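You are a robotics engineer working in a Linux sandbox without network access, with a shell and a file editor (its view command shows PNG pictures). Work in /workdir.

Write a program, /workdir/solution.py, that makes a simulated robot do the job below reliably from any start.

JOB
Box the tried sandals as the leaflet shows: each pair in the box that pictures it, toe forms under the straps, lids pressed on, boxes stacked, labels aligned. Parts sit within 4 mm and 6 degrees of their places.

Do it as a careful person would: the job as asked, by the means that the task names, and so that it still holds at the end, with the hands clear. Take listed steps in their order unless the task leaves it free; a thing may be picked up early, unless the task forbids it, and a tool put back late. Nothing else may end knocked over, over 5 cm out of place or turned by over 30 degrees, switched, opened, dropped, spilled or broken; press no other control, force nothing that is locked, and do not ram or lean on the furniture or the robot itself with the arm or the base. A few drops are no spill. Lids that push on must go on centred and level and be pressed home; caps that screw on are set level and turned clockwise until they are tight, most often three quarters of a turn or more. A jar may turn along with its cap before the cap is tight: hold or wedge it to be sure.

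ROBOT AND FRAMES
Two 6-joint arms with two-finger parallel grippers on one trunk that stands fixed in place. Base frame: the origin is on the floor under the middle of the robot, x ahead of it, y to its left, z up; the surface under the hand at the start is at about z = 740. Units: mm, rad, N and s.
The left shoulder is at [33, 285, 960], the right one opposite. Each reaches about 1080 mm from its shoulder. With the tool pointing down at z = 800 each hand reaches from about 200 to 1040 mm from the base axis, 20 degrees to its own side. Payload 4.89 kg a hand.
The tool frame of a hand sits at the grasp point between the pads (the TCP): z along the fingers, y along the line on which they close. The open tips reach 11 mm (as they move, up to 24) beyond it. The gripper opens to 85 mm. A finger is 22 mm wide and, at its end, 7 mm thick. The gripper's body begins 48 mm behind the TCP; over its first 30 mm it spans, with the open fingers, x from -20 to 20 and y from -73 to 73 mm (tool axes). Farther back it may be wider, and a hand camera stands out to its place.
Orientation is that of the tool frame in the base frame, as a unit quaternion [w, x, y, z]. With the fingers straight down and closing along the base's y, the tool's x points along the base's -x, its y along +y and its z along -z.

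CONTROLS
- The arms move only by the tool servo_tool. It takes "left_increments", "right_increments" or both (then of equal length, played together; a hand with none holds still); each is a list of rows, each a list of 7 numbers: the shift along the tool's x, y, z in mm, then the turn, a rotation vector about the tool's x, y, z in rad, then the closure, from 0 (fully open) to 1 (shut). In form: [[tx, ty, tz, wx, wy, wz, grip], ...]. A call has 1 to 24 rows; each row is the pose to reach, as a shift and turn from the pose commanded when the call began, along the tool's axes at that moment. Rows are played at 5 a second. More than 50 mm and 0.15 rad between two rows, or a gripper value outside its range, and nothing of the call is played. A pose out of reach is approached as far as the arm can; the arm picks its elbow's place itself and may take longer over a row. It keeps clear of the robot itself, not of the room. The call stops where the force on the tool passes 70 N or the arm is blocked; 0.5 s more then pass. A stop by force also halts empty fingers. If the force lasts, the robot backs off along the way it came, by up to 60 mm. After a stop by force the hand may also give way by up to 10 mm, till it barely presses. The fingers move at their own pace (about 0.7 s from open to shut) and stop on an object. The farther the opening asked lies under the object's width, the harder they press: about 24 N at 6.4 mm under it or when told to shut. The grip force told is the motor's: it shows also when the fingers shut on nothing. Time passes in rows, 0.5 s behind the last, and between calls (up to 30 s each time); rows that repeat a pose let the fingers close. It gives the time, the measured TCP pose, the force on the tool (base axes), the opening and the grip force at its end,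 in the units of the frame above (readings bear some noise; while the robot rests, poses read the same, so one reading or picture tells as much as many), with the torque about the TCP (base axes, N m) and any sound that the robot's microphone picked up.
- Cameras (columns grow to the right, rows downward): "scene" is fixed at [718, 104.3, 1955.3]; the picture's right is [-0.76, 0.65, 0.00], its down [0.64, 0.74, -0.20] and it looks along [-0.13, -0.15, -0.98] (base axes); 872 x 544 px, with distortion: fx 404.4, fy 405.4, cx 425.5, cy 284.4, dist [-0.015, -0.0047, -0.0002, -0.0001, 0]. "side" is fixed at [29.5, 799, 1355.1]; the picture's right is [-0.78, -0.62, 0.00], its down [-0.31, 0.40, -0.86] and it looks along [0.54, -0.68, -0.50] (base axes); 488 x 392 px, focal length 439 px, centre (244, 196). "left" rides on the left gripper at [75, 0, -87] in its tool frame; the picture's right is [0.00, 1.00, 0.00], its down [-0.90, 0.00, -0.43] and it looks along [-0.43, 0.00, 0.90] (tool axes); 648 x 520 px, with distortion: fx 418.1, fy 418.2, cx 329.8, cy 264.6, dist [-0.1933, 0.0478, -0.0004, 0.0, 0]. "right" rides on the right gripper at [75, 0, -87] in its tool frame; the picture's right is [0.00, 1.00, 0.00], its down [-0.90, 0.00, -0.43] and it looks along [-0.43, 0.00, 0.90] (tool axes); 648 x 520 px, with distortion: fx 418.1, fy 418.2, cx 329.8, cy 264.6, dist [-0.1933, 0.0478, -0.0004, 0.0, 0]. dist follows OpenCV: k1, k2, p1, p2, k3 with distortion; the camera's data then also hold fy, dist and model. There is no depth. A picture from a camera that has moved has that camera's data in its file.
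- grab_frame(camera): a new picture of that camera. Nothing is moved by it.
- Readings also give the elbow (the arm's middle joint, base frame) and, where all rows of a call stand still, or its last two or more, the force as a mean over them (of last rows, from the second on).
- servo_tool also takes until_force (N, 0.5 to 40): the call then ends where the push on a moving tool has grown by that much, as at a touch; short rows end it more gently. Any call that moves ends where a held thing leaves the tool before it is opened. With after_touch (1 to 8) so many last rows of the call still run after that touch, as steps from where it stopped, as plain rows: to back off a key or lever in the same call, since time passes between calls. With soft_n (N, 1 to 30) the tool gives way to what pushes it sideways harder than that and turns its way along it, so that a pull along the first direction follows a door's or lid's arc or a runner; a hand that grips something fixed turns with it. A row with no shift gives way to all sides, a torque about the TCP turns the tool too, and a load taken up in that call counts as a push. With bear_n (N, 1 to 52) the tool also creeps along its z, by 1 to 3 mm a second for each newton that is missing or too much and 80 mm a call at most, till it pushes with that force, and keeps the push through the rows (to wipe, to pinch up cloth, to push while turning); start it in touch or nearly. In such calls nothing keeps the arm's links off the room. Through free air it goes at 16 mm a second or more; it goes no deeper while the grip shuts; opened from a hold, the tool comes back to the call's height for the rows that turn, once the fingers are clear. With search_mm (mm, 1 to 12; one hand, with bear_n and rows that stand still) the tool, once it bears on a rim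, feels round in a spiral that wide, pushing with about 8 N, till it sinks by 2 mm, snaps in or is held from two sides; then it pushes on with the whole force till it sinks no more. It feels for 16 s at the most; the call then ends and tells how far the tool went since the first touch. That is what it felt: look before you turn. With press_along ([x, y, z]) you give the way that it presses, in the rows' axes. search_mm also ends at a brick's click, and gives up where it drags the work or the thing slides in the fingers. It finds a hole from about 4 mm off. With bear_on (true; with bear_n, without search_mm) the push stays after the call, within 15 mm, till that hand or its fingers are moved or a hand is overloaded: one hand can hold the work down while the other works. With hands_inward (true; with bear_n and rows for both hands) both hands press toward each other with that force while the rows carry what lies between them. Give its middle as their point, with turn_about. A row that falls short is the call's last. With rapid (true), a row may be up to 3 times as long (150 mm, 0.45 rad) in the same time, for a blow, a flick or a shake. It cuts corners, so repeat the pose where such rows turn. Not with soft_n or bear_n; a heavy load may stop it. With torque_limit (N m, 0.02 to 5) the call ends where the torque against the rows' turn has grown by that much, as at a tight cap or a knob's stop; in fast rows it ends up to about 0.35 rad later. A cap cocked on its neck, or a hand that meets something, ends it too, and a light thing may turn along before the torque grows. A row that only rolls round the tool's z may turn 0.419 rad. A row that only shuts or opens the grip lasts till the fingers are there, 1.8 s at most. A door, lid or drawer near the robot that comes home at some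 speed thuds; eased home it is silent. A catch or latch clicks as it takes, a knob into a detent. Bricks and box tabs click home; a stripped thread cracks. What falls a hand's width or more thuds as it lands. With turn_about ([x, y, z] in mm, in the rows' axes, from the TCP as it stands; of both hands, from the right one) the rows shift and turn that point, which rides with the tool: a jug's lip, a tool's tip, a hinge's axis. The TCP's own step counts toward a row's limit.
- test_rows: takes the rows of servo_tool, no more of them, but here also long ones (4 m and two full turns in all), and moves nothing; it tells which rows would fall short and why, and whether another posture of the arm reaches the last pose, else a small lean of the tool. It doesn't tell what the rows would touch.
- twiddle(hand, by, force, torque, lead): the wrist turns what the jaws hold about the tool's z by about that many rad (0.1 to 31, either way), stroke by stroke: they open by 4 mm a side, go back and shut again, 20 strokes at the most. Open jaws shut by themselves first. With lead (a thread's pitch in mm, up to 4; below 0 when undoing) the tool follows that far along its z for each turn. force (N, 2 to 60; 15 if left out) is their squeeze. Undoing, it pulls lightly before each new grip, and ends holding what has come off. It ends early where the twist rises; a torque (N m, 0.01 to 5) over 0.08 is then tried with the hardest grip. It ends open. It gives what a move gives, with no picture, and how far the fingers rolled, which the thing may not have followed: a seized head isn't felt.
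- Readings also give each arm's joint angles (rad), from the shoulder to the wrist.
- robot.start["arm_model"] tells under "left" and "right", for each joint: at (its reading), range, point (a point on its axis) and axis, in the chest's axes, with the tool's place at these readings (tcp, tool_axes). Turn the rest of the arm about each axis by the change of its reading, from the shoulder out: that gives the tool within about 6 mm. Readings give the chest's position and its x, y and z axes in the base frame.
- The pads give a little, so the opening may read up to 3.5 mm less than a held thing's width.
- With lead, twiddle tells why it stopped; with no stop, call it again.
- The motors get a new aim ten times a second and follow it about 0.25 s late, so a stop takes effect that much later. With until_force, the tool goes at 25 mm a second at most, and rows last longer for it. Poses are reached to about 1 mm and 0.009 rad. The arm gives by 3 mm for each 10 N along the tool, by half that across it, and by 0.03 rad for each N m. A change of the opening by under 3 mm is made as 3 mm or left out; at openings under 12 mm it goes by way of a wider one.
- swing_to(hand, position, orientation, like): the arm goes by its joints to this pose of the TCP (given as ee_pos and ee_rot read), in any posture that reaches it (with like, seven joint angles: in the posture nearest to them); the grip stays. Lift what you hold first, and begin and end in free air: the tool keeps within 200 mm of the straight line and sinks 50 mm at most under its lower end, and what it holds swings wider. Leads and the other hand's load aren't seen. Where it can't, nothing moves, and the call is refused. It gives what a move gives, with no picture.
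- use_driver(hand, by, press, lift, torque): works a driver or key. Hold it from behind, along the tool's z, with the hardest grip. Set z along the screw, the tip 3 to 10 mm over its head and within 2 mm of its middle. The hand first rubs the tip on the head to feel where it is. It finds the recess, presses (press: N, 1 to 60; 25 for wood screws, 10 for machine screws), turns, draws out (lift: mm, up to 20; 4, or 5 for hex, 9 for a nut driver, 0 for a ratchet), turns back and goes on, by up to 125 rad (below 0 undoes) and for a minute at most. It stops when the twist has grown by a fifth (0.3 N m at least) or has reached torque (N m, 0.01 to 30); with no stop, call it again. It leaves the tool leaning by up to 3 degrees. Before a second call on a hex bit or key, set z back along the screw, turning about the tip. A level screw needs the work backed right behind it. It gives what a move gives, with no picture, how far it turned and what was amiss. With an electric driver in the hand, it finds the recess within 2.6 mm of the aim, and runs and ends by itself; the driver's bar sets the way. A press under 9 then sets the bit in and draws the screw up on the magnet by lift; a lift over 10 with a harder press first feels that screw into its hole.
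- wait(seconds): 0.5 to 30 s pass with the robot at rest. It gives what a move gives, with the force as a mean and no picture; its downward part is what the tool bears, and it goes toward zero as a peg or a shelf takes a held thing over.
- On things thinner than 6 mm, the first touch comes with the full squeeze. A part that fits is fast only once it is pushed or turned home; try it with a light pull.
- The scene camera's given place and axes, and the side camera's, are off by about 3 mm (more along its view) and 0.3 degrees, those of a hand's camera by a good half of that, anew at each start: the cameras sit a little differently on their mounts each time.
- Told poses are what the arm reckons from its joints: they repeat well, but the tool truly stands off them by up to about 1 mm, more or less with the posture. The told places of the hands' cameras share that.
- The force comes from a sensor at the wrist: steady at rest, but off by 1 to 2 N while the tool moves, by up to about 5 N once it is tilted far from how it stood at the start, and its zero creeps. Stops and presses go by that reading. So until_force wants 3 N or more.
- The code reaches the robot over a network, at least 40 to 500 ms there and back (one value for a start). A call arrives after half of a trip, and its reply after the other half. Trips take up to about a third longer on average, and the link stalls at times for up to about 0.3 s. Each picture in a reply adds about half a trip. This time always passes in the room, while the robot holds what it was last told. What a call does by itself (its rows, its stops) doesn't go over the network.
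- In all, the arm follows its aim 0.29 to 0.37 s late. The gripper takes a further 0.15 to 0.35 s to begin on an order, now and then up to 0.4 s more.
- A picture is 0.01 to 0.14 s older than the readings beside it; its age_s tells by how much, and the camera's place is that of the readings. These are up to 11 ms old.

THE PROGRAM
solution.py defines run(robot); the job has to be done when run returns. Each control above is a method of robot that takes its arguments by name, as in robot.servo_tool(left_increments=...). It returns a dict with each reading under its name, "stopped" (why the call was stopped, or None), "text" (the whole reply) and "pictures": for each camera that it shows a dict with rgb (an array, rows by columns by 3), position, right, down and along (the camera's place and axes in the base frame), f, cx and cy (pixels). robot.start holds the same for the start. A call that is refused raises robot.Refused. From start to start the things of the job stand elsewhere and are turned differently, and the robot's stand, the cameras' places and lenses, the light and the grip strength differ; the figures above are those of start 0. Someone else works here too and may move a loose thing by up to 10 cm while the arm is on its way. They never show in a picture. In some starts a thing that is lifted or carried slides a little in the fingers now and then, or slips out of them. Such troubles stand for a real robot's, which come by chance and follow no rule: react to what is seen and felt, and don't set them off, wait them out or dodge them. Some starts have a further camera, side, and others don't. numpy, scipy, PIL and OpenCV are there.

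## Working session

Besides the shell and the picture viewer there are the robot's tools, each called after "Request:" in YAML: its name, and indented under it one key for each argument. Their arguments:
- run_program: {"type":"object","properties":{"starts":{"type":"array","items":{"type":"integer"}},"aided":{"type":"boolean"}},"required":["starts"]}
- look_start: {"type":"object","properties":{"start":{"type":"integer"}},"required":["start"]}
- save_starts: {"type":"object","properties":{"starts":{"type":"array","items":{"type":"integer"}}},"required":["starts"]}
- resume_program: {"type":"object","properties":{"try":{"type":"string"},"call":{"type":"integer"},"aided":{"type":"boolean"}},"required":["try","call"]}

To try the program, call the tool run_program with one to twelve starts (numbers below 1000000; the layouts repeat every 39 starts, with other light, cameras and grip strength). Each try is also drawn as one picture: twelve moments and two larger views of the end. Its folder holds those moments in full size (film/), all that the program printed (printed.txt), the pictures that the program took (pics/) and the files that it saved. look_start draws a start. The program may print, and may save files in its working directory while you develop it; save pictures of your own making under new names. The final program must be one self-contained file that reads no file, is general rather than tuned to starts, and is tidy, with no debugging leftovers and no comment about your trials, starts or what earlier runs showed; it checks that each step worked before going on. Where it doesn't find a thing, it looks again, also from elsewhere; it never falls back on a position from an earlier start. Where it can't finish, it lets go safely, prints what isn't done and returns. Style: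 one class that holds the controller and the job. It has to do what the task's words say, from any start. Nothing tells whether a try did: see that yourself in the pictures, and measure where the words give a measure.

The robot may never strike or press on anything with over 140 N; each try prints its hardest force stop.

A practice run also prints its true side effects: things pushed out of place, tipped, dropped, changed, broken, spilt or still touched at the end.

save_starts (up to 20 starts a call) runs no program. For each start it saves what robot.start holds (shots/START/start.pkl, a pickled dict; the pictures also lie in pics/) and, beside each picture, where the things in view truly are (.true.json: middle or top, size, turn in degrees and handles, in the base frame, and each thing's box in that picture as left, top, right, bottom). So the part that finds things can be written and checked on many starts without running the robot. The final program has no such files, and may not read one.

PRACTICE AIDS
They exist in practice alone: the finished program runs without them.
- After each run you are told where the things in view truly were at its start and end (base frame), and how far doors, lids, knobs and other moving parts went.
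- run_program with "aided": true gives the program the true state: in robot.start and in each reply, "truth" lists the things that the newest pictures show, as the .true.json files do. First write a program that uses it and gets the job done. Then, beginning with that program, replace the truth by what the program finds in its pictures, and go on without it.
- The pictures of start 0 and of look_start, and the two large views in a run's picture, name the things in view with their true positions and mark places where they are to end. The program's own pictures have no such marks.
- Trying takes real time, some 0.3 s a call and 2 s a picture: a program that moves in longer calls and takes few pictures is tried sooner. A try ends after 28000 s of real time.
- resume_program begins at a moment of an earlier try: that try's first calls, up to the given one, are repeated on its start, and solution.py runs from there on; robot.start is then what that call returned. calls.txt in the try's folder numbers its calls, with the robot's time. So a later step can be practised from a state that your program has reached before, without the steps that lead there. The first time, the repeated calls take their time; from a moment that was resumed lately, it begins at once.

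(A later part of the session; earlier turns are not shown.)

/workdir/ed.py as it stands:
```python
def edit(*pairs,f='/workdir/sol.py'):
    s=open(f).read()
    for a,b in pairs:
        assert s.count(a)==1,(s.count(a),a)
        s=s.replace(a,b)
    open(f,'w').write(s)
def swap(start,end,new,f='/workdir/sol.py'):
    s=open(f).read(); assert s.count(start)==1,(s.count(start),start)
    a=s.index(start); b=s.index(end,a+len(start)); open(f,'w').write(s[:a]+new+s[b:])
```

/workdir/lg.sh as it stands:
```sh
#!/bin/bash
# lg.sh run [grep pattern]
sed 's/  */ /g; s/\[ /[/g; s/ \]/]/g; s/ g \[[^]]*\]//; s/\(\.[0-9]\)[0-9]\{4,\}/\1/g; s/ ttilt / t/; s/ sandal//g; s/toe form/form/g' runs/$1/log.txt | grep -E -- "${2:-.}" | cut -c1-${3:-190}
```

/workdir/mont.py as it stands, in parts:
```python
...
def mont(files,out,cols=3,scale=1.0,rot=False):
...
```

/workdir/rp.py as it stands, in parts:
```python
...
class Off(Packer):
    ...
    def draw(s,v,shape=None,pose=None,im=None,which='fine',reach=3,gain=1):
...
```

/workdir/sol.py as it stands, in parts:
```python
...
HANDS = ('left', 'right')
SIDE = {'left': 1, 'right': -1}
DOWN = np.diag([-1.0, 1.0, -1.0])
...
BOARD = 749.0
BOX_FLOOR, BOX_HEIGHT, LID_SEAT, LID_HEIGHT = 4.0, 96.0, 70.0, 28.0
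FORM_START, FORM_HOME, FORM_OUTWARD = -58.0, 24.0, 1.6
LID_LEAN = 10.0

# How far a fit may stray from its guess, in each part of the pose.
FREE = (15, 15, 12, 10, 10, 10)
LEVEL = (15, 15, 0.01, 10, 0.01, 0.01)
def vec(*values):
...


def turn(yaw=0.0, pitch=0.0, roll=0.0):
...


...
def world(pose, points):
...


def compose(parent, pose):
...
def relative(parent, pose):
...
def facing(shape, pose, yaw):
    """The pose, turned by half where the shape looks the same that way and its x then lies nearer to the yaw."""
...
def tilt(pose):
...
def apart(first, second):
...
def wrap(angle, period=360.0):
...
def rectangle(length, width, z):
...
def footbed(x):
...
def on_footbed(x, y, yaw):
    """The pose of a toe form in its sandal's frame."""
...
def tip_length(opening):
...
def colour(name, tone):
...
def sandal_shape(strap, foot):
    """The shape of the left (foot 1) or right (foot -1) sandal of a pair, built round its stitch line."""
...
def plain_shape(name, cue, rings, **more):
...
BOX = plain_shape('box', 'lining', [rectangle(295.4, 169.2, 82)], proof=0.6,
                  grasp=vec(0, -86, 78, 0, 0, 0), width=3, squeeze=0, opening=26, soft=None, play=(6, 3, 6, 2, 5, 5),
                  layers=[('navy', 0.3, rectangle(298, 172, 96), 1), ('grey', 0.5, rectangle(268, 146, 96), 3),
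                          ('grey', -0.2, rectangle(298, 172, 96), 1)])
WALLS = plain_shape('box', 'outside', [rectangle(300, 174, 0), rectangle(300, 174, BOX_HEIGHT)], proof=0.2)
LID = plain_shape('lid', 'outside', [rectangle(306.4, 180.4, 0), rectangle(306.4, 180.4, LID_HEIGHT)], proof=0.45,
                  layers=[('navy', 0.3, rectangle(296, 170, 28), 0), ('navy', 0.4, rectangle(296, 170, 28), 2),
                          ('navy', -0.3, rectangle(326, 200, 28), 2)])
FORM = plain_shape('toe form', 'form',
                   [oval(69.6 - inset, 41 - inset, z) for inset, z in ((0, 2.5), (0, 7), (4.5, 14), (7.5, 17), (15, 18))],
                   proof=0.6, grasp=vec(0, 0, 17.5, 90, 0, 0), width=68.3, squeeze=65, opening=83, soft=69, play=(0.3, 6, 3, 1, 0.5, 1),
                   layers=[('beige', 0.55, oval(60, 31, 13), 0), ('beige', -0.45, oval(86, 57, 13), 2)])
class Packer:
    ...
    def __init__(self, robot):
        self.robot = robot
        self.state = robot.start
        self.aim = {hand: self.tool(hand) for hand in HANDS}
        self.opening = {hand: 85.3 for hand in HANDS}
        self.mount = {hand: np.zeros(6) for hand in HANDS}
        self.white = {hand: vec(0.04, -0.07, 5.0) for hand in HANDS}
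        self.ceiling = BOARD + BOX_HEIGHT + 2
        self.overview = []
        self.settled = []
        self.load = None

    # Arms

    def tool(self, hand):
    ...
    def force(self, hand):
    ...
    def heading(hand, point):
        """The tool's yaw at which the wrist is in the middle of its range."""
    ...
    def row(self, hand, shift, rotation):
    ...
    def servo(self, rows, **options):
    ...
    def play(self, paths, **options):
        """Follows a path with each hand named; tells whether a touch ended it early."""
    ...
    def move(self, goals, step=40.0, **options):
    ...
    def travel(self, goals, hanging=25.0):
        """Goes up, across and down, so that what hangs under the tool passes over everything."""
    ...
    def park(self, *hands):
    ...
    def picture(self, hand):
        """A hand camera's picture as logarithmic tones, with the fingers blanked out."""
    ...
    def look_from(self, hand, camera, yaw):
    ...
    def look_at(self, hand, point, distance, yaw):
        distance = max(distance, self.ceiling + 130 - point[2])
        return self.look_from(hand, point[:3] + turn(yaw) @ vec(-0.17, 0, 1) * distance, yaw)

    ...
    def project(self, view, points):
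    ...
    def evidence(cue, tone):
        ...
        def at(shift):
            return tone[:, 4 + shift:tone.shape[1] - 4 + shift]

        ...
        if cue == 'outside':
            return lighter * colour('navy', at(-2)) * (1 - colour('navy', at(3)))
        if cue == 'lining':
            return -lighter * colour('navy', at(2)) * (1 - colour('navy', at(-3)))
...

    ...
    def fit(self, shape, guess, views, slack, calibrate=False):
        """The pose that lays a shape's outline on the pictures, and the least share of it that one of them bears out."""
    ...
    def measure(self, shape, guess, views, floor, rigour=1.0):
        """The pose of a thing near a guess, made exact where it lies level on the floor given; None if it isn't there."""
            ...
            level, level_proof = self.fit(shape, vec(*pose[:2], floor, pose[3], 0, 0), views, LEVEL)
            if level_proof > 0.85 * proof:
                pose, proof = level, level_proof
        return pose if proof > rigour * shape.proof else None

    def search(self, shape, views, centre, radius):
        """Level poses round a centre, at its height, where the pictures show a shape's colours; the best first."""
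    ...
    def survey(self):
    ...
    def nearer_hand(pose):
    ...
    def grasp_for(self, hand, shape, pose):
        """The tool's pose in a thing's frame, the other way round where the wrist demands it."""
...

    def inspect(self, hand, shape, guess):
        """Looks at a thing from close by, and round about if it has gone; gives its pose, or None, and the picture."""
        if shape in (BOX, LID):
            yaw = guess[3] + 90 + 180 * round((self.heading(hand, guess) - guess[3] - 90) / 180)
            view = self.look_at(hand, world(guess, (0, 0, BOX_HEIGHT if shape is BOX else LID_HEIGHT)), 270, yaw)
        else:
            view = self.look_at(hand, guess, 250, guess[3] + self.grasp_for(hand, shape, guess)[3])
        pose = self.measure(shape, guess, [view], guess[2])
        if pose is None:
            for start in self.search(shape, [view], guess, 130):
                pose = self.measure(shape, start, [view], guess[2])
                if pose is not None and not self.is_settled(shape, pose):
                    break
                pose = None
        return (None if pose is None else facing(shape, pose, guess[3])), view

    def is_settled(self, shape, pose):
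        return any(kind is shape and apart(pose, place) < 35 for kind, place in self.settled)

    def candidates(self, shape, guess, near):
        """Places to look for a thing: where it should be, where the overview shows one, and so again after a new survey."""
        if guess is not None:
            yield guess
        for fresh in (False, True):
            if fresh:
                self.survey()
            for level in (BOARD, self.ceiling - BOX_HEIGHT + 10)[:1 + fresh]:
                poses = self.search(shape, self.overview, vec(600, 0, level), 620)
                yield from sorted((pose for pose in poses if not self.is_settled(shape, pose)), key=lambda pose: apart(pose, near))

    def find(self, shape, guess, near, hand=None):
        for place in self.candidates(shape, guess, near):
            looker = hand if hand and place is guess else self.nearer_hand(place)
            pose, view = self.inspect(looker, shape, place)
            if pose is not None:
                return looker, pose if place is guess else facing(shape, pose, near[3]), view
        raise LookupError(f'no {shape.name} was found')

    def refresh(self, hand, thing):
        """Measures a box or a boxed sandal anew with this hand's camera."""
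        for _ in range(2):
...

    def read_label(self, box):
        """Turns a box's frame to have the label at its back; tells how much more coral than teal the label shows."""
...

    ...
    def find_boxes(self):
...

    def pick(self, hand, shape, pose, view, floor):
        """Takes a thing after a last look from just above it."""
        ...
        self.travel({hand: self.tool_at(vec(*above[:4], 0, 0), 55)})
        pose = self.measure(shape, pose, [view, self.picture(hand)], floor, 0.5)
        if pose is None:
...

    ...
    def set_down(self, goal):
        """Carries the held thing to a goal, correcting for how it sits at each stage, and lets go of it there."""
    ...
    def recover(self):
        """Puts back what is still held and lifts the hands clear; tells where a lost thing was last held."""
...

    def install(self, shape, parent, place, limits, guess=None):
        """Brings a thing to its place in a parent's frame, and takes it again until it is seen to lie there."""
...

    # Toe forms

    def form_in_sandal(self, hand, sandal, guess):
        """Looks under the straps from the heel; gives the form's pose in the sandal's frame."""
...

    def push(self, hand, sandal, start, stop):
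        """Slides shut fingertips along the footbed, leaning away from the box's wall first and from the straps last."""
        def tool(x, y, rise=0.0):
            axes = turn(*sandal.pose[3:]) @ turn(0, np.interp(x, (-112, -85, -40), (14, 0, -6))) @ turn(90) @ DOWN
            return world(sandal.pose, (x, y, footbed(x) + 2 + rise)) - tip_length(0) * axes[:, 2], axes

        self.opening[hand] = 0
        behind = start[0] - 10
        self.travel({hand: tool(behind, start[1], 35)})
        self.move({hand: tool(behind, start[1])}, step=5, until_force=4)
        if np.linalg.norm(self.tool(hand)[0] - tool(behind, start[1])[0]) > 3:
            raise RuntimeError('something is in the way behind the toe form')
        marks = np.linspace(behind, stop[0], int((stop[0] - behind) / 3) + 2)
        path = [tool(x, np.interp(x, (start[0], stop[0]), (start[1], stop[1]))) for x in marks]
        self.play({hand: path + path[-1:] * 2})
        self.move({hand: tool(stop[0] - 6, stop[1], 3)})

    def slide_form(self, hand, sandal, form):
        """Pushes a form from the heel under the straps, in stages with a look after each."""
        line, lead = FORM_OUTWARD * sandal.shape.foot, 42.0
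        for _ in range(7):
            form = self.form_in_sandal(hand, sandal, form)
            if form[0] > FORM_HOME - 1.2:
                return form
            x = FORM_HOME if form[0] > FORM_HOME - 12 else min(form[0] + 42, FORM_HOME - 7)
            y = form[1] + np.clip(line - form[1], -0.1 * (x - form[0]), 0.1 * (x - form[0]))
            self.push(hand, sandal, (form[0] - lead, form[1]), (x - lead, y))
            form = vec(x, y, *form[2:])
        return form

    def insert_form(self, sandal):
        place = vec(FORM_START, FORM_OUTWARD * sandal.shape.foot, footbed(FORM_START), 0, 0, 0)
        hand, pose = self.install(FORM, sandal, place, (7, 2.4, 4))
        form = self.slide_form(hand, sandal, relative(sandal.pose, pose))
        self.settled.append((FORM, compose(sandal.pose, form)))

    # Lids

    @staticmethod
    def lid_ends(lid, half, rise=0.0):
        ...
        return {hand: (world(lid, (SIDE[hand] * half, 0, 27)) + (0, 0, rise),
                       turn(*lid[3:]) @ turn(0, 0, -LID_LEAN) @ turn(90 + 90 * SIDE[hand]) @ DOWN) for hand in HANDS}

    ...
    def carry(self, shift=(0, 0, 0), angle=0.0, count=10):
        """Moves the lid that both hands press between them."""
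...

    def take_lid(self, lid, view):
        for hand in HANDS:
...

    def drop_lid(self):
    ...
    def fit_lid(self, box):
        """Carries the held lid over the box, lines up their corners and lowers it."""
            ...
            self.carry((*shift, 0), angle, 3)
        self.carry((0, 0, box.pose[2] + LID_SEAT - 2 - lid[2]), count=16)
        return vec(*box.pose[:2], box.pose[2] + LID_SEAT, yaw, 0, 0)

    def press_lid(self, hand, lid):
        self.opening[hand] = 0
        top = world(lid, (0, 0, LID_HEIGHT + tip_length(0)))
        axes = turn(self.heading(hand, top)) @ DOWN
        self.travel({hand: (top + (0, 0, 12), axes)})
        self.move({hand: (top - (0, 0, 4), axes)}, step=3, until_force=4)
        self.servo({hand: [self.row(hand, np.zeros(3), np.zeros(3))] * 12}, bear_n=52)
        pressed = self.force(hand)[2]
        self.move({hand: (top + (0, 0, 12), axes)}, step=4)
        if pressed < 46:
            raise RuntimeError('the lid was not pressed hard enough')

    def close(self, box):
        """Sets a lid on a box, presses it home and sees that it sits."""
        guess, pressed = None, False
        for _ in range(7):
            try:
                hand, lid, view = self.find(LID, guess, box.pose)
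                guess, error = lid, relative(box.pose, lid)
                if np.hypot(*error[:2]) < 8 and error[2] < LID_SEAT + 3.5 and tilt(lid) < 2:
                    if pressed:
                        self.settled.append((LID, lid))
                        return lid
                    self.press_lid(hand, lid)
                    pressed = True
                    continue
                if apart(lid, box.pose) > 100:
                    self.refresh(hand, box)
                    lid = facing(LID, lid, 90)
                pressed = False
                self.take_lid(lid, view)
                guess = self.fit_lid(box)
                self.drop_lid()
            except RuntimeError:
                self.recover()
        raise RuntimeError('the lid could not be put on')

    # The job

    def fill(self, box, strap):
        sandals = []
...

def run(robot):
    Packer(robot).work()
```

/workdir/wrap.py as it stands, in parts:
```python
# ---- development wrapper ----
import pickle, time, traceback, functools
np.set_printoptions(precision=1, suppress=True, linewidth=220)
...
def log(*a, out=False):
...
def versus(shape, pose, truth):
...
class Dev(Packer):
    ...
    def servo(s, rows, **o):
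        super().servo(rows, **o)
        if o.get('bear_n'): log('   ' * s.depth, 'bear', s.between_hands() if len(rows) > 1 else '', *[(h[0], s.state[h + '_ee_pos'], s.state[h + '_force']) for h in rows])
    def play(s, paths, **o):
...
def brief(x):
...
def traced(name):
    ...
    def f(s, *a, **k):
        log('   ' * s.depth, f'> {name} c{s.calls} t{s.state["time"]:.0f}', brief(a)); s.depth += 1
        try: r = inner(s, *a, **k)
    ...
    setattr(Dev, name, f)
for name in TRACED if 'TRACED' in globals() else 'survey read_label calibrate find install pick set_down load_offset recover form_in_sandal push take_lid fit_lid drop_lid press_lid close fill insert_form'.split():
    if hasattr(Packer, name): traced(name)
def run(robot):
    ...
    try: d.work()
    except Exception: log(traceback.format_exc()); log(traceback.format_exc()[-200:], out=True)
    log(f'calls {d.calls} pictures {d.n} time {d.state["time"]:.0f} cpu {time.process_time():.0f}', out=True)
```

View /workdir/tmp/m.png

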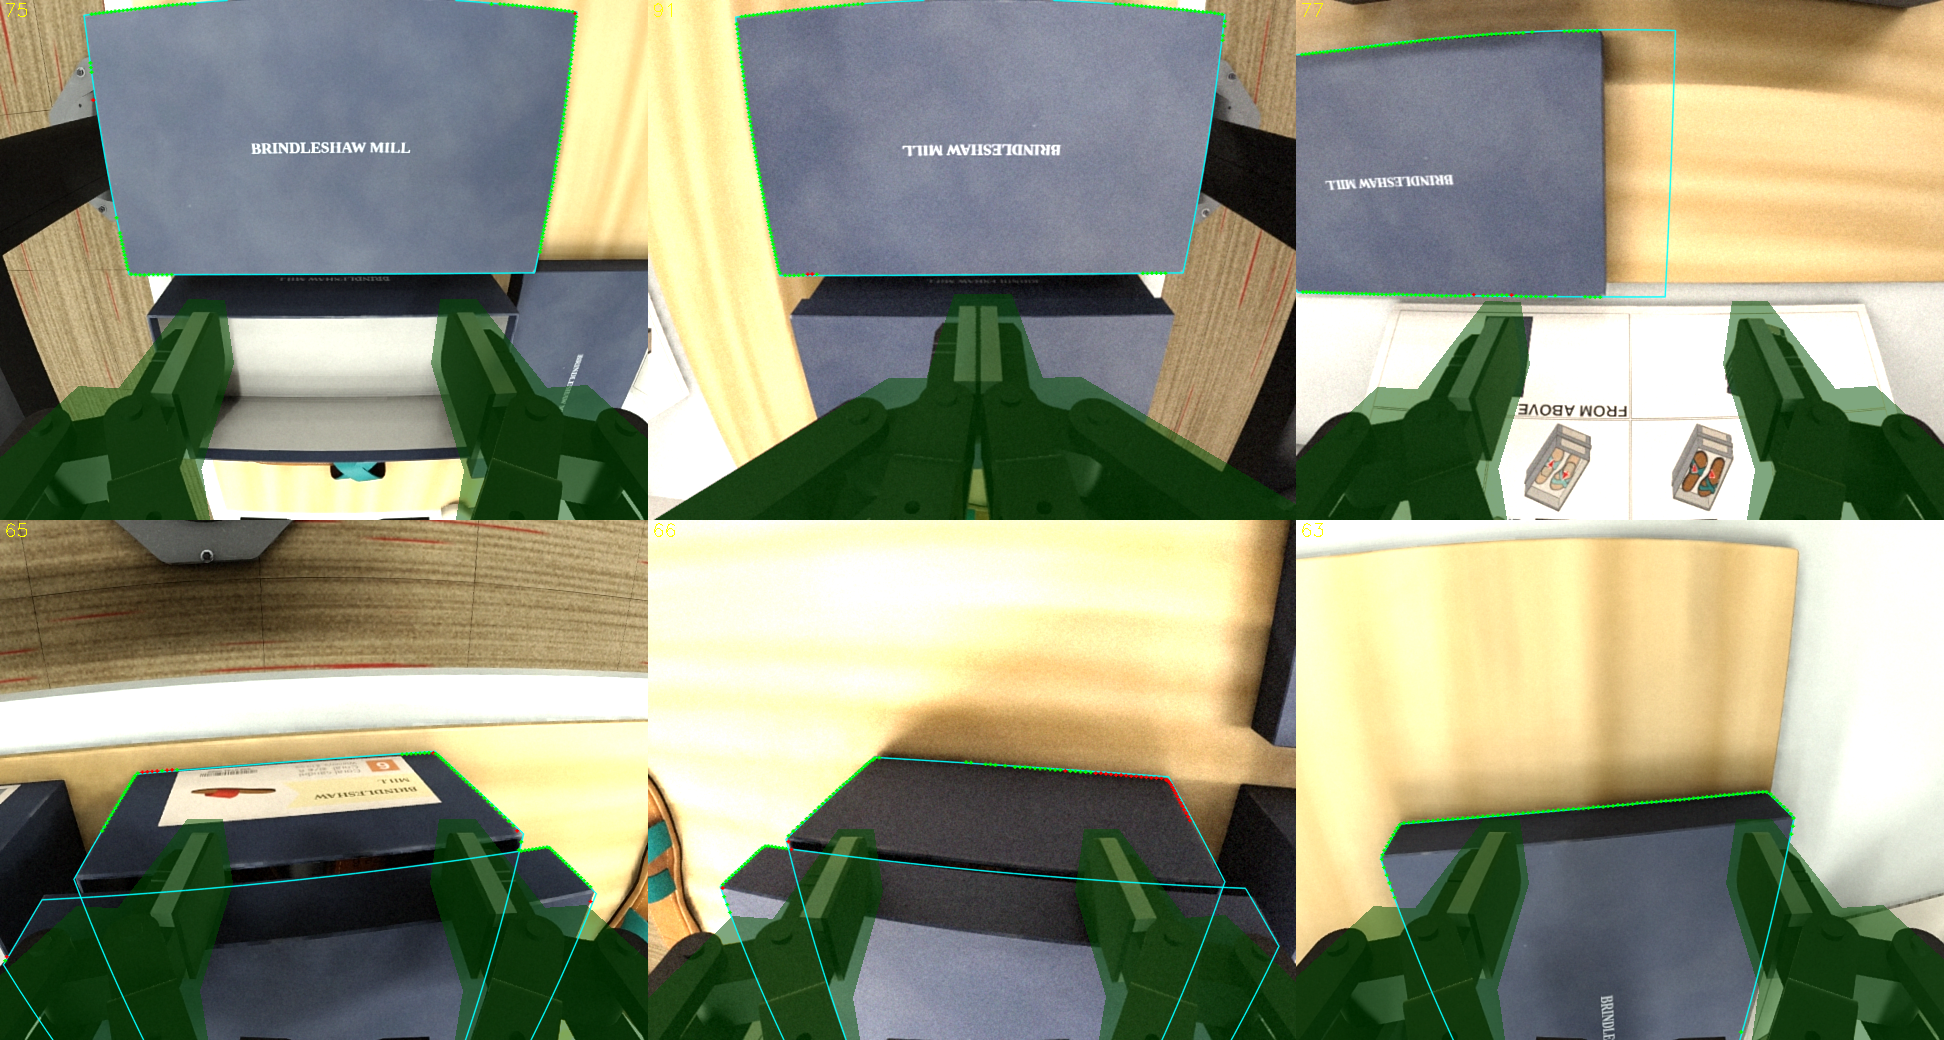

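```bash
cd /workdir && cat > tmp/x.py <<'E'
from ed import *
edit(("""            if level_proof > 0.85 * proof:
""","""            if shape is not FORM or level_proof > 0.85 * proof:
"""),
("vec(-0.17, 0, 1) * distance","vec(-0.22, 0, 1) * distance"),
("""            return lighter * colour('navy', at(-2)) * (1 - colour('navy', at(3)))
""","""            warmer = np.maximum((at(1) - at(-1)) @ vec(0.5, -1, 0) / 0.12, 0) ** 0.3
            return np.maximum(lighter, warmer) * colour('navy', at(-2)) * (1 - colour('navy', at(3)))
"""),
("LID_HEIGHT)], proof=0.45,","LID_HEIGHT)], proof=0.6,"),
("rectangle(300, 174, BOX_HEIGHT)], proof=0.2)\n","rectangle(300, 174, BOX_HEIGHT)])\nFOOT = plain_shape('box', 'outside', [rectangle(300, 174, 0), rectangle(300, 174, LID_SEAT - 10)])\n"),
("        self.load = None\n\n    # Arms","        self.load = None\n        self.lid_source = None\n\n    # Arms"),
("FORM_START, FORM_HOME, FORM_OUTWARD = -58.0, 24.0, 1.6\nLID_LEAN = 10.0\n","FORM_START, FORM_HOME, FORM_OUTWARD = -58.0, 24.0, 1.6\nPUSH_OPENING, PUSH_LEAD = 14.0, 45.5\nLEAN = 10.0\n"),
("turn(0, 0, -LID_LEAN)","turn(0, 0, -LEAN)"),
)
swap("    def inspect(self","    def read_label(",'''    def inspect(self, hand, shape, guess):
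        """Looks at a thing from close by, and follows it if it lies elsewhere; gives its pose, or None, and the picture."""
        for _ in range(3):
            if shape in (BOX, LID):
                yaw = guess[3] + 90 + 180 * round((self.heading(hand, guess) - guess[3] - 90) / 180)
                view = self.look_at(hand, world(guess, (0, 0, BOX_HEIGHT if shape is BOX else LID_HEIGHT)), 275, yaw)
            else:
                view = self.look_at(hand, guess, 250, guess[3] + self.grasp_for(hand, shape, guess)[3])
            pose = self.measure(shape, guess, [view], guess[2])
            if pose is None:
                poses = (self.measure(shape, start, [view], guess[2]) for start in self.search(shape, [view], guess, 130))
                pose = next((pose for pose in poses if pose is not None and not self.is_settled(shape, pose)), None)
            if pose is None:
                break
            moved, guess = apart(pose, guess), facing(shape, pose, guess[3])
            if moved < 20:
                return guess, view
        return None, view

    def is_settled(self, shape, pose):
        return any(kind is shape and apart(pose, place) < 35 for kind, place in self.settled)

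    def forget(self, shape, pose):
        """Blanks a thing out of the overview."""
        for view in self.overview:
            pixels = np.clip(self.project(view, world(pose, shape.rough[1])), -3000, 3000)
            cv2.fillConvexPoly(view.tone, cv2.convexHull(pixels.astype(np.int32)), (np.nan,) * 3)

    def candidates(self, shape, guess, near, radius):
        """Places to look for a thing: where it should be, where the overview shows one, and so again after a new survey."""
        if guess is not None:
            yield guess
        for fresh in (False, True):
            if fresh:
                self.survey()
            for level in (BOARD, self.ceiling - BOX_HEIGHT - 2, self.ceiling - 20)[:1 + 2 * fresh]:
                poses = self.search(shape, self.overview, vec(*near[:2], level), radius)
                yield from sorted((pose for pose in poses if not self.is_settled(shape, pose)), key=lambda pose: apart(pose, near))

    def find(self, shape, guess, near, hand=None, radius=700):
        """Gives the hand that saw a thing, its pose and the picture."""
        for place in self.candidates(shape, guess, near, radius):
            looker = hand if hand and apart(place, near) < 150 else self.nearer_hand(place)
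            pose, view = self.inspect(looker, shape, place)
            if pose is not None:
                self.forget(shape, pose)
                return looker, facing(shape, pose, (near if guess is None else guess)[3]), view
        raise LookupError(f'no {shape.name} was found')

    def refresh(self, hand, thing):
        """Measures a box or a boxed sandal anew with this hand's camera."""
        thing.pose = self.find(thing.shape, thing.pose, thing.pose, hand, 130)[1]
        return thing.pose

    def footing(self, hand, box):
        """Measures a closed box on the board by the foot of its walls, as seen from one of its ends."""
        first = 0 if box.pose[0] > 480 else 180
        for half_turn in (first, 180 - first):
            end = box.pose + (0, 0, 0, half_turn, 0, 0)
            view = self.look_from(hand, world(end, (-265, 0, 330)), end[3])
            pose, proof = self.fit(FOOT, box.pose, [view], LEVEL)
            if proof > 0.15:
                box.pose = pose
                return pose
        raise LookupError('the lower box was not found')

''')
swap("    def install(self","    # Toe forms",'''    def install(self, shape, target, near, limits, guess=None):
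        """Brings a thing to the goal that target(hand) measures, and takes it again until it is seen to lie there."""
        hand = None
        for attempt in range(8):
            try:
                hand, pose, view = self.find(shape, guess, near, hand)
                guess, goal = pose, target(hand)
                error = relative(goal, pose)
                error[3] = wrap(error[3], 180 if shape is FORM else 360)
                if np.linalg.norm(error[[0, 1, 3]] / limits) < 1 + attempt / 7 and abs(error[2]) < 3 and tilt(error) < 5:
                    return hand, pose
                self.pick(hand, shape, pose, view)
                self.set_down(goal)
                guess = goal
            except RuntimeError:
                lost = self.recover()
                if lost is not None:
                    guess = vec(*lost[:2], near[2] if apart(lost, near) < 90 else BOARD, lost[3], 0, 0)
        raise RuntimeError(f'the {shape.name} could not be put in its place')

''')
edit(("def pick(self, hand, shape, pose, view, floor)","def pick(self, hand, shape, pose, view)"),("[view, self.picture(hand)], floor, 0.5)","[view, self.picture(hand)], pose[2], 0.5)"))
swap("    def push(self","    # Lids",'''    def push(self, hand, sandal, start, stop):
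        """Pushes a form between two places with two fingertips, which lean away from the box's wall."""
        axes = turn(*sandal.pose[3:]) @ turn(0, 0, LEAN * sandal.inward) @ turn(90 - 90 * sandal.shape.foot) @ DOWN

        def tool(x, y, rise=0.0):
            tips = world(sandal.pose, (x - PUSH_LEAD, y, footbed(x - PUSH_LEAD - 11) + 3.5))
            return tips - (tip_length(PUSH_OPENING) + rise) * axes[:, 2], axes

        self.opening[hand] = PUSH_OPENING
        behind = start[0] - 7
        self.travel({hand: tool(behind, start[1], 85)})
        if self.move({hand: tool(behind, start[1])}, step=5, until_force=4):
            raise RuntimeError('something is in the way behind the toe form')
        marks = np.linspace(behind, stop[0], int((stop[0] - behind) / 3) + 2)
        path = [tool(x, np.interp(x, (start[0], stop[0]), (start[1], stop[1]))) for x in marks]
        self.play({hand: path + path[-1:] * 2 + [tool(stop[0] - 3, stop[1]), tool(stop[0] - 7, stop[1], 2)]})
        self.move({hand: tool(stop[0] - 7, stop[1], 85)}, step=25)

    def slide_form(self, hand, sandal, form):
        """Pushes a form from the heel under the straps, in stages with a look after each."""
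        line = FORM_OUTWARD * sandal.shape.foot
        for _ in range(7):
            form = self.form_in_sandal(hand, sandal, form)
            if form[0] > FORM_HOME - 1.2:
                return form
            x = FORM_HOME if form[0] > FORM_HOME - 12 else min(form[0] + 42, FORM_HOME - 7)
            y = form[1] + np.clip(line - form[1], -0.1 * (x - form[0]), 0.1 * (x - form[0]))
            rear = 35 * np.sin(np.radians(form[3]))
            self.push(hand, sandal, (form[0], form[1] - rear), (x, y))
            form = vec(x, y, *form[2:])
        return form

    def insert_form(self, sandal):
        place = on_footbed(FORM_START, FORM_OUTWARD * sandal.shape.foot, 0) * (1, 1, 1, 1, 0, 1)
        hand, pose = self.install(FORM, lambda hand: compose(self.refresh(hand, sandal), place), compose(sandal.pose, place), (7, 2.4, 4))
        form = self.slide_form(hand, sandal, relative(sandal.pose, pose))
        self.settled.append((FORM, compose(sandal.pose, form)))

''')
edit(("LEAN * sandal.inward","LEAN"))
swap("    def press_lid(self","def run(robot)",'''    def press_lid(self, hand, lid):
        self.opening[hand] = 0
        top = world(lid, (0, 0, LID_HEIGHT + tip_length(0)))
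        axes = turn(self.heading(hand, top)) @ DOWN
        self.travel({hand: (top + (0, 0, 12), axes)})
        self.move({hand: (top - (0, 0, 4), axes)}, step=3, until_force=4)
        self.servo({hand: [self.row(hand, np.zeros(3), np.zeros(3))] * 12}, bear_n=52)
        pressed = self.force(hand)[2]
        self.servo({hand: [self.row(hand, vec(0, 0, rise), np.zeros(3)) for rise in range(3, 40, 3)]})
        if pressed < 46:
            raise RuntimeError('the lid was not pressed hard enough')

    def lid_on(self, hand, box):
        """The pose of the lid that lies on a box, however well; None if there is none."""
        seat = box.pose + (0, 0, LID_SEAT, 0, 0, 0)
        view = self.look_at(hand, seat + (0, 0, LID_HEIGHT, 0, 0, 0), 275, box.pose[3] - 90 * SIDE[hand])
        starts = (seat + (0, 0, rise, 0, 0, 0) for rise in (0, 13, 26))
        lid, proof = max((self.fit(LID, start, [view], FREE) for start in starts), key=lambda result: result[1])
        return lid if proof > 0.3 else None

    def close(self, box):
        """Sets a lid on a box, presses it home and sees that it sits."""
        hand, lid, pressed = self.nearer_hand(box.pose), None, False
        for _ in range(8):
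            try:
                if lid is None:
                    _, lid, _ = self.find(LID, None, box.pose)
                    lid = facing(LID, lid, 90)
                    self.refresh(hand, box)
                error = relative(box.pose, lid)
                if np.hypot(*error[:2]) > 8 or error[2] > LID_SEAT + 3.5 or tilt(lid) > 1.5:
                    pressed = False
                    self.take_lid(lid)
                    self.fit_lid(box)
                    self.drop_lid()
                elif pressed:
                    self.settled.append((LID, lid))
                    return
                else:
                    self.press_lid(hand, lid)
                    pressed = True
            except RuntimeError:
                self.recover()
            lid = self.lid_on(hand, box)
            lid = None if lid is None else facing(LID, lid, 180)
        raise RuntimeError('the lid could not be put on')

    # The job

    def pack_pair(self, box, strap):
        box.sandals = []
        for foot in (1, -1):
            shape, place = sandal_shape(strap, foot), vec(0, 43 * foot, BOX_FLOOR, 90 - 90 * foot, 0, 0)
            _, pose = self.install(shape, lambda hand: compose(self.refresh(hand, box), place), compose(box.pose, place), (2, 1.6, 1.5))
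            box.sandals.append(SimpleNamespace(shape=shape, pose=pose))

    def insert_forms(self, box):
        for sandal in box.sandals:
            self.insert_form(sandal)

    def stack(self, upper, lower):
        top = vec(0, 0, LID_SEAT + LID_HEIGHT, 0, 0, 0)
        _, upper.pose = self.install(BOX, lambda hand: self.footing(hand, lower) + top, lower.pose + top, (1.6, 1.6, 1), upper.pose)
        self.ceiling += top[2]

    def work(self):
        coral, lagoon = self.find_boxes()
        self.pack_pair(coral, 'coral')
        self.insert_forms(coral)
        self.close(coral)
        self.stack(lagoon, coral)
        self.pack_pair(lagoon, 'teal')
        self.insert_forms(lagoon)
        self.close(lagoon)
        self.park(*HANDS)


''')
edit(("def take_lid(self, lid, view)","def take_lid(self, lid)"),
("        self.carry((0, 0, box.pose[2] + LID_SEAT - 2 - lid[2]), count=16)\n        return vec(*box.pose[:2], box.pose[2] + LID_SEAT, yaw, 0, 0)\n","        self.carry((0, 0, box.pose[2] + LID_SEAT - 2 - lid[2]), count=16)\n"))
edit(("close fill insert_form'","close lid_on footing stack insert_form'"),
("        if o.get('bear_n'): log(","        if o.get('bear_n', 0) > 20 or re.search('click|thud|sound|heard', s.state['text']): log('TEXT', ' '.join(l for l in s.state['text'].splitlines() if not l.startswith(('left_', 'right_', 'chest'))))\n        if o.get('bear_n'): log("),
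("import pickle, time,","import re, pickle, time,"),
("        log('   ' * s.depth, f'> {name} c{s.calls} t{s.state[\"time\"]:.0f}', brief(a))","        log('   ' * s.depth, f'> {name} c{s.calls} t{s.state[\"time\"]:.0f}', brief(tuple(x for x in a if not callable(x))))"),
("    except Exception: log(traceback.format_exc()); log(traceback.format_exc()[-200:], out=True)","    except Exception: log(traceback.format_exc()); log(traceback.format_exc()[-90:], out=True)"),f='wrap.py')
E
python - < tmp/x.py; cat sol.py wrap.py > solution.py; cat > tmp/x.py <<'E'
from rp import *
o=Off('027_start7')
for n,g in ((75,[539,101.6,818.4,179.5,0,0]),(91,[540.8,-113.2,817.2,179.7,0,0]),(77,[811.6,-132,748.1,89.8,0,0]),(61,[812,166,749,90,0,0]),(82,[812,-176,749,90,0,0])):
    v=o.view(n); p,q=o.fit(LID,vec(*g),[v],FREE); print(n,p,q,versus(LID,p,v.truth))
v=[o.view(65),o.view(66)]
for sh,g,sl in ((LID,[539,102.5,855,179.5,0,0],(.7,5,3,2,1,2)),(WALLS,[539.2,102.4,747.3,-.4,0,0],(3,3,.5,1,.1,.1))):
    p,q=o.fit(sh,vec(*g),v,sl); print(p,q,versus(sh,p,v[0].truth))
o.overview=[o.view(1)]; a=np.isnan(o.overview[0].tone).mean(); o.forget(BOX,vec(540,103,749,0,0,0)); print(a,np.isnan(o.overview[0].tone).mean())
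E
python - < tmp/x.py
```

```text
75 [539.1 101.6 818.3 179.5   0.    0.1] 0.5652173913043478 ERR [-0.9 -0.4 -1.7] -0.5 ttilt 0
91 [ 540.8 -113.1  817.   179.7   -0.2    0.1] 0.6052631578947368 ERR [ 0.9  0.9 -2. ] -0.3 ttilt 0
77 [ 811.9 -132.   747.5   89.7   -0.     0.5] 0.6194690265486725 ERR [-0.  45.  -1.5] -0.3 ttilt 0
61 [812.1 166.2 747.7  89.7   0.1  -0.2] 0.9887218045112782 ERR [ 0.1 -0.8 -1.3] -0.3 ttilt 0
82 [ 812.4 -176.   746.6   89.7    0.    -0. ] 0.981549815498155 ERR [ 0.4  1.  -2.4] -0.3 ttilt 0
[540.  101.9 855.3 180.   -0.4  -0.7] 0.3577981651376147 ERR [ 0.1  0.8 -1.7] -0.0 ttilt 0
[539.  103.7 747.3   0.3   0.   -0. ] 0.3140495867768595 ERR [ 0.   0.7 -1.7] 0.3 ttilt 0
0.15633309591642924 0.23011633428300096
```

```bash
cd /workdir && sed -i 's/LID_HEIGHT)\], proof=0.6,/LID_HEIGHT)], proof=0.65,/' sol.py && cat sol.py wrap.py > solution.py
```

```text
(no output)
```

Request:
run_program:
  starts: [7]
  aided: true

```text
start 7: the program ran to its end; ended at 473 s after 195 calls; force stops 0; side effects: box coral is still touched; picture: runs/028_start7/film.png
truly, at the start (base frame, mm): coral slide sandal middle [493.0, -461.0, 773.0], turned -10.0 degrees; toe form middle [735.0, 385.0, 758.0], turned -174.0 degrees; coral slide sandal middle [537.0, 270.0, 775.0], turned 177.0 degrees; toe form middle [732.0, -458.0, 756.0], turned -56.0 degrees; lagoon sandal box middle [540.0, -113.0, 797.0], turned -90.0 degrees; teal cross-strap sandal middle [554.0, 427.0, 774.0], turned -4.0 degrees; toe form middle [842.0, 416.0, 758.0], turned -89.0 degrees; teal cross-strap sandal middle [537.0, -280.0, 774.0], turned 3.0 degrees; toe form middle [830.0, -452.0, 756.0], turned 6.0 degrees; navy box lid middle [812.0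, 167.0, 763.0], turned 180.0 degrees; navy box lid middle [812.0, -177.0, 763.0], turned 180.0 degrees; coral sandal box middle [540.0, 103.0, 797.0], turned -90.0 degrees; returns board middle [640.0, -5.0, 744.0], turned -90.0 degrees; number one cube middle [680.0, -534.0, 754.0], turned -88.0 degrees; number nine cube middle [742.0, -534.0, 754.0], turned -89.0 degrees; number nine cube middle [680.0, -596.0, 754.0], turned -94.0 degrees
truly, at the end (base frame, mm): coral slide sandal middle [541.0, 146.0, 779.0], turned 0.0 degrees; toe form middle [565.0, 147.0, 774.0], turned -175.0 degrees; coral slide sandal middle [541.0, 59.0, 779.0], turned -179.0 degrees; toe form middle [732.0, -458.0, 756.0], turned -56.0 degrees; lagoon sandal box middle [540.0, -113.0, 797.0], turned -90.0 degrees; teal cross-strap sandal middle [554.0, 427.0, 774.0], turned -4.0 degrees; toe form middle [540.0, 57.0, 775.0], turned -178.0 degrees; teal cross-strap sandal middle [537.0, -280.0, 774.0], turned 3.0 degrees; toe form middle [830.0, -452.0, 756.0], turned 6.0 degrees; navy box lid middle [812.0, 167.0, 763.0], turned -180.0 degrees; navy box lid middle [812.0, -177.0, 763.0], turned -180.0 degrees; coral sandal box middle [540.0, 103.0, 797.0], turned -90.0 degrees; returns board middle [640.0, -5.0, 744.0], turned -90.0 degrees; display board middle [765.0, -10.0, 487.0], turned -90.0 degrees; boxing leaflet middle [1025.0, -5.0, 873.0], turned -90.0 degrees; display ticket middle [611.0, 397.0, 503.0], turned -90.0 degrees
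   EXC in push c195 v64: something is in the way behind the toe form
n the way behind the toe form')
RuntimeError: something is in the way behind the toe form

calls 195 pictures 64 time 472 cpu 21
```

```bash
cd /workdir && ./lg.sh 028_start7 . 250| awk '/insert_form/{f=1} f' | grep -E -A1 'push|< form_in|EXC|!|< install|< pick' | grep -v -E '^--|coral (left|right) \[' | sed 's/stopped in row \(.*\) (.*as t//' | head -60; ./lg.sh 028_start7 'fit form.*t[12]$'
```

```text
 < pick w 68.3 [0.3 0.2 0.2] grasp [-0.1 -0.5 17.4 90. 0. 0.1]
 > set_down c100 t233 ([482.1 147.3 768.3 -0.8 -0. -0.])
 < install (left, [483. 146.9 768.3 -0.4 -0. -0.])
 > form_in_sandal c114 t266 (left, coral left, [-57.2 1. 15.3 0.4 -0. -0.])
 < form_in_sandal [-58.6 1.7 15.3 -0.2 1.3 -0.]
 > push c116 t271 (left, coral left, (-58.5, 1.8), (-16.5, 1.6))
 > form_in_sandal c120 t286 (left, coral left, [-16.6 1.6 15.3 -0.2 1.3 -0.])
 < form_in_sandal [-17.8 1.9 14. 2.3 2.8 0.1]
 > push c122 t288 (left, coral left, (-17.8, 0.4), (17.0, 1.6))
 > form_in_sandal c126 t303 (left, coral left, [17. 1.6 14. 2.3 2.8 0.1])
 < form_in_sandal [15.3 1.3 12.8 3.1 1.6 0.]
 > push c128 t306 (left, coral left, (15.3, -0.5), (24.0, 1.6))
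 > form_in_sandal c132 t319 (left, coral left, [24. 1.6 12.8 3.1 1.6 0.])
 < form_in_sandal [22.9 0.7 12.6 3.3 1.2 0.]
 > insert_form c134 t321 (coral right)
 < pick w 68.3 [0.2 0.5 0.7] grasp [0.2 -0.5 17.6 -90.1 -0.1 -0.3]
 > set_down c144 t343 ([598.6 60.7 768.3 -179.7 0. -0.])
 !stop 151 h ('l', [598.9, 60.5, 789.2], [0.3, 0.9, 0.5], 68.0)
 > find c152 t361 (form, [598.6 60.7 768.3 -179.7 0. -0.], [598.6 60.6 768.3 -179.7 0. -0.], left)
 < pick w 68.3 [0.3 0.7 0.8] grasp [0.4 -0.2 17.7 90. -0.2 -0.2]
 > set_down c162 t376 ([598.5 60.7 768.3 -179.7 0. -0.])
 < install (left, [598.3 59.3 768.3 178.9 0. 0.])
 > form_in_sandal c174 t396 (left, coral right, [-57.5 -0.2 15.3 -1.4 -0. 0.])
 < form_in_sandal [-58.7 -0.3 15.3 0.7 1.3 0.]
 > push c176 t401 (left, coral right, (-58.6, -0.7), (-16.6, -1.6))
 > form_in_sandal c181 t421 (left, coral right, [-16.7 -1.6 15.3 0.7 1.3 0.])
 < form_in_sandal [-28.7 -0.1 14.5 0.6 2.8 -0.]
 > push c184 t430 (left, coral right, (-28.7, -0.4), (13.2, -1.6))
 > form_in_sandal c189 t450 (left, coral right, [13.3 -1.6 14.5 0.6 2.8 -0.])
 < form_in_sandal [4.6 0.9 13.2 0.1 1.8 -0.]
 > push c192 t459 (left, coral right, (4.5, 0.8), (17.0, -0.3))
 !stop 195  ('l', [590.0, 61.1, 795.7], [-0.1, 0.9, 0.7], 13.9)
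 EXC in push c195 v64: something is in the way behind the form
Traceback (most recent call last):
 File "solution.py", line 720, in push
 raise RuntimeError('something is in the way behind the form')
```

```bash
cd /workdir && ls runs/028_start7/film; sed -n 176,196p runs/028_start7/calls.txt | tr '\n' ';'; cat > tmp/x.py <<'E'
from rp import *
import glob
o=Off('028_start7')
ims=[o.draw(o.view(n),gain=1.3) for n in (47,62,63,64)]
for n in (62,63,64):
    v=o.view(n); print([(t['name'],t['centre'],t['yaw'],t['tilt']) for t in v.truth if t['centre'][0]<620 and abs(t['centre'][1]-90)<70])
F=sorted(glob.glob('runs/028_start7/film/*'))
ims+=[cv2.resize(cv2.imread(f)[100:360,150:474],(648,520),interpolation=cv2.INTER_CUBIC) for f in F[-3:-1]]
mont(ims,'tmp/m.png',3,1)
E
python - < tmp/x.py
```

```text
00_0s.png
01_27s.png
02_61s.png
03_79s.png
04_119s.png
05_147s.png
06_191s.png
07_226s.png
08_286s.png
09_336s.png
10_419s.png
11_473s.png
176 400.9 s grab_frame;177 405.8 s servo_tool;178 409.4 s servo_tool;179 413.9 s servo_tool;180 419.2 s servo_tool;181 421.0 s servo_tool;182 425.7 s servo_tool;183 429.6 s servo_tool;184 429.8 s grab_frame;185 434.6 s servo_tool;186 438.5 s servo_tool;187 443.0 s servo_tool;188 448.2 s servo_tool;189 450.1 s servo_tool;190 454.9 s servo_tool;191 458.8 s servo_tool;192 459.0 s grab_frame;193 463.9 s servo_tool;194 467.7 s servo_tool;195 472.5 s servo_tool;[('coral slide sandal', [541.0, 146.0, 779.0], 0.0, 0), ('toe form', [566.0, 147.0, 774.0], -175.0, 1), ('coral slide sandal', [541.0, 59.0, 779.0], -179.0, 0), ('toe form', [598.0, 60.0, 777.0], -180.0, 1), ('coral sandal box', [540.0, 103.0, 797.0], -90.0, 0)]
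[('coral slide sandal', [541.0, 146.0, 779.0], 0.0, 0), ('toe form', [566.0, 147.0, 774.0], -175.0, 1), ('coral slide sandal', [541.0, 59.0, 779.0], -179.0, 0), ('toe form', [568.0, 59.0, 776.0], -180.0, 3), ('coral sandal box', [540.0, 103.0, 797.0], -90.0, 0)]
[('coral slide sandal', [541.0, 146.0, 779.0], 0.0, 0), ('toe form', [565.0, 147.0, 774.0], -175.0, 1), ('coral slide sandal', [541.0, 59.0, 779.0], -179.0, 0), ('toe form', [540.0, 57.0, 775.0], -178.0, 2), ('coral sandal box', [540.0, 103.0, 797.0], -90.0, 0)]
```

View /workdir/tmp/m.png

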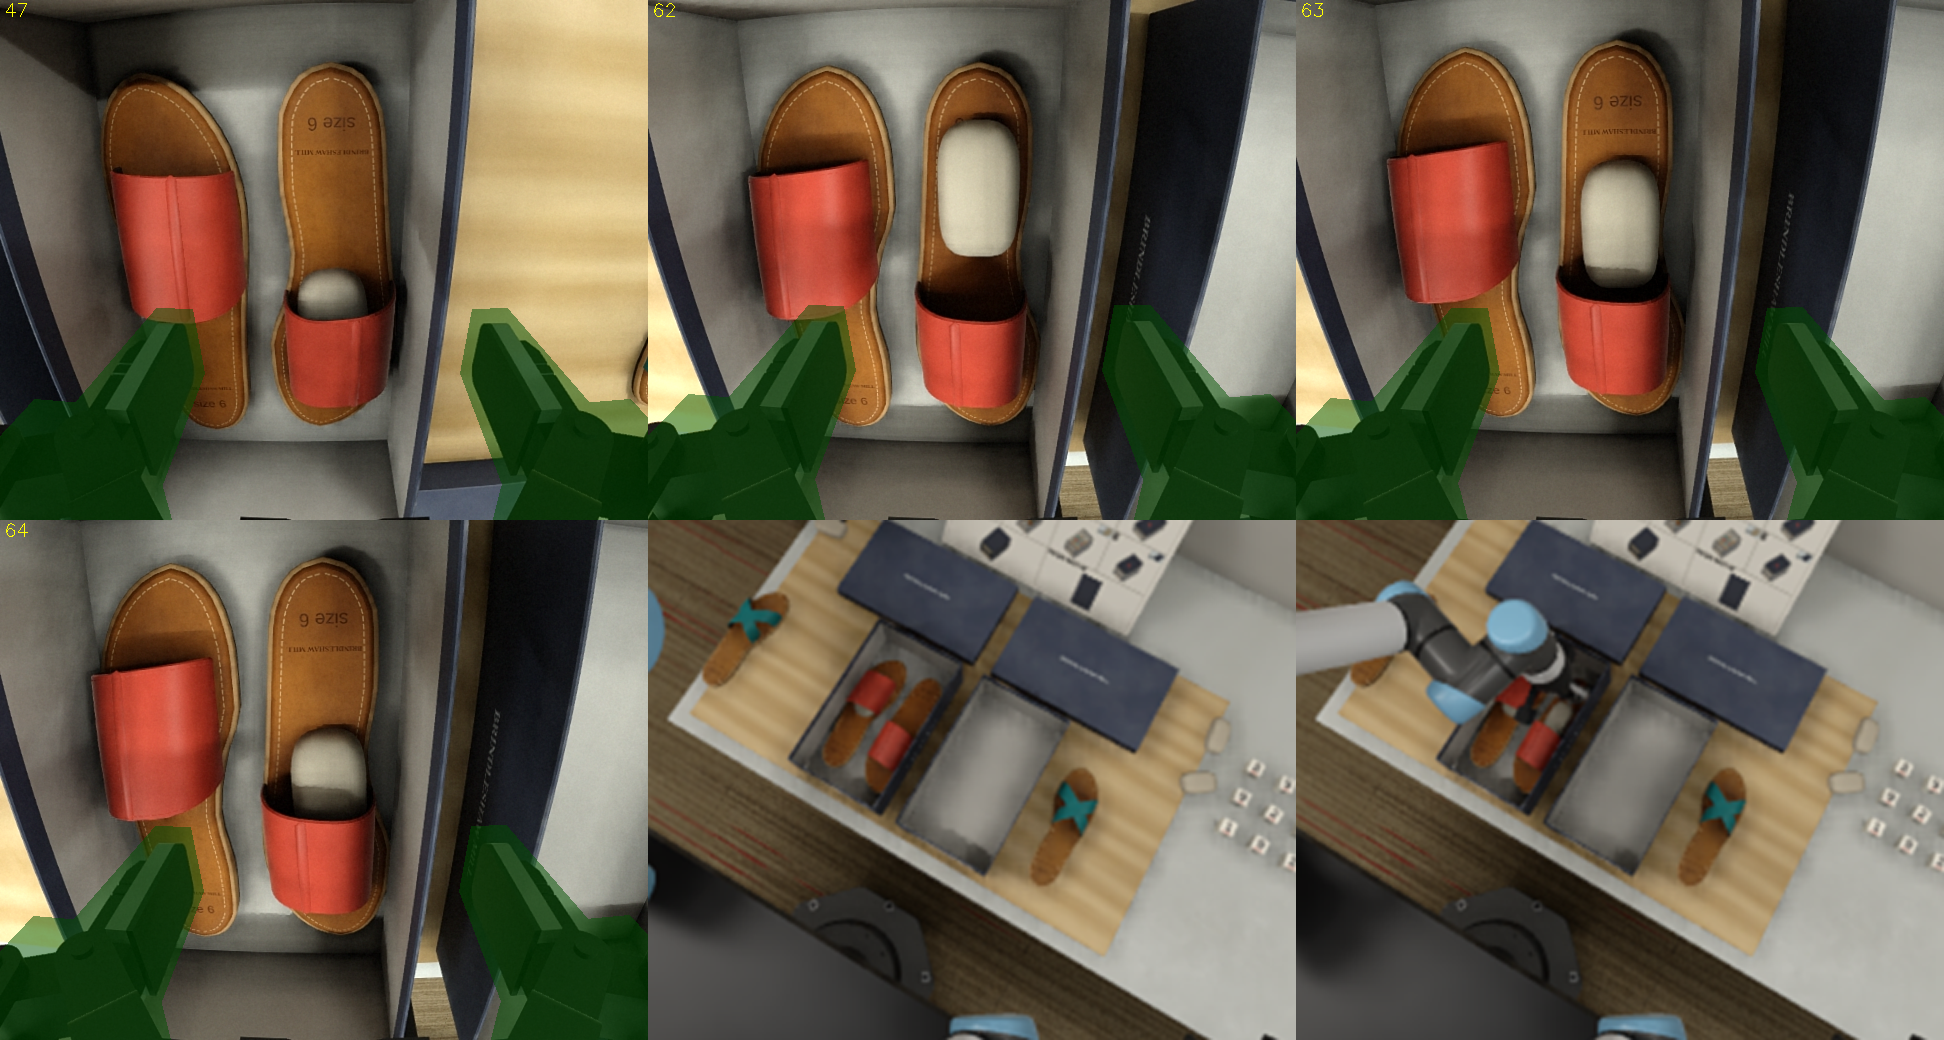

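```bash
cd /workdir && ./lg.sh 028_start7 'coral right \[62' ; cat > exp1.py <<'E'

def run(robot):
    try: exp(robot)
    except Exception: log(traceback.format_exc()[-300:], out=True)
def tr(v): return [(t['name'][:9], t['centre'], t['yaw'], t['tilt']) for t in v.truth if t['centre'][0] < 620 and abs(t['centre'][1] - 75) < 35 and t['centre'][2] > 750]
def exp(robot):
    d = Dev(robot); hand = 'left'; S = vec(540.7, 59.5, 753, -179.5, 0, 0)
    axes = turn(*S[3:]) @ turn(0, 0, LEAN) @ turn(180) @ DOWN
    def tool(x, y, rise=0.0):
        tips = world(S, (x - PUSH_LEAD, y, footbed(x - PUSH_LEAD - 11) + 3.5))
        return tips - (tip_length(PUSH_OPENING) + rise) * axes[:, 2], axes
    d.opening[hand] = 14
    d.travel({hand: tool(-66, -.5, 85)})
    d.travel({'right': (vec(560, -150, 960), turn(90, -25) @ DOWN)})
    for x, r in ((-66, 30), (-66, 10), (-66, 0), (-58, 0), (-50, 0), (-40, 0), (-28, 0), (-16, 0), (-23, 2), (-23, 40)):
        d.move({hand: tool(x, -.5, r)}, step=3)
        v = d.picture(hand); d.picture('right')
        log(x, r, tool(x, -.5, r)[0], d.tool(hand)[0], d.force(hand), d.state['left_width'], tr(v), out=True)
E
cat sol.py wrap.py exp1.py > solution.py
```

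```text
 fit coral right [62] -> [542. 58.5 760.4 -180. 3.6 -1.] q 0.38 ERR [-0.7 -1. 7.3] -1.0 t0
```

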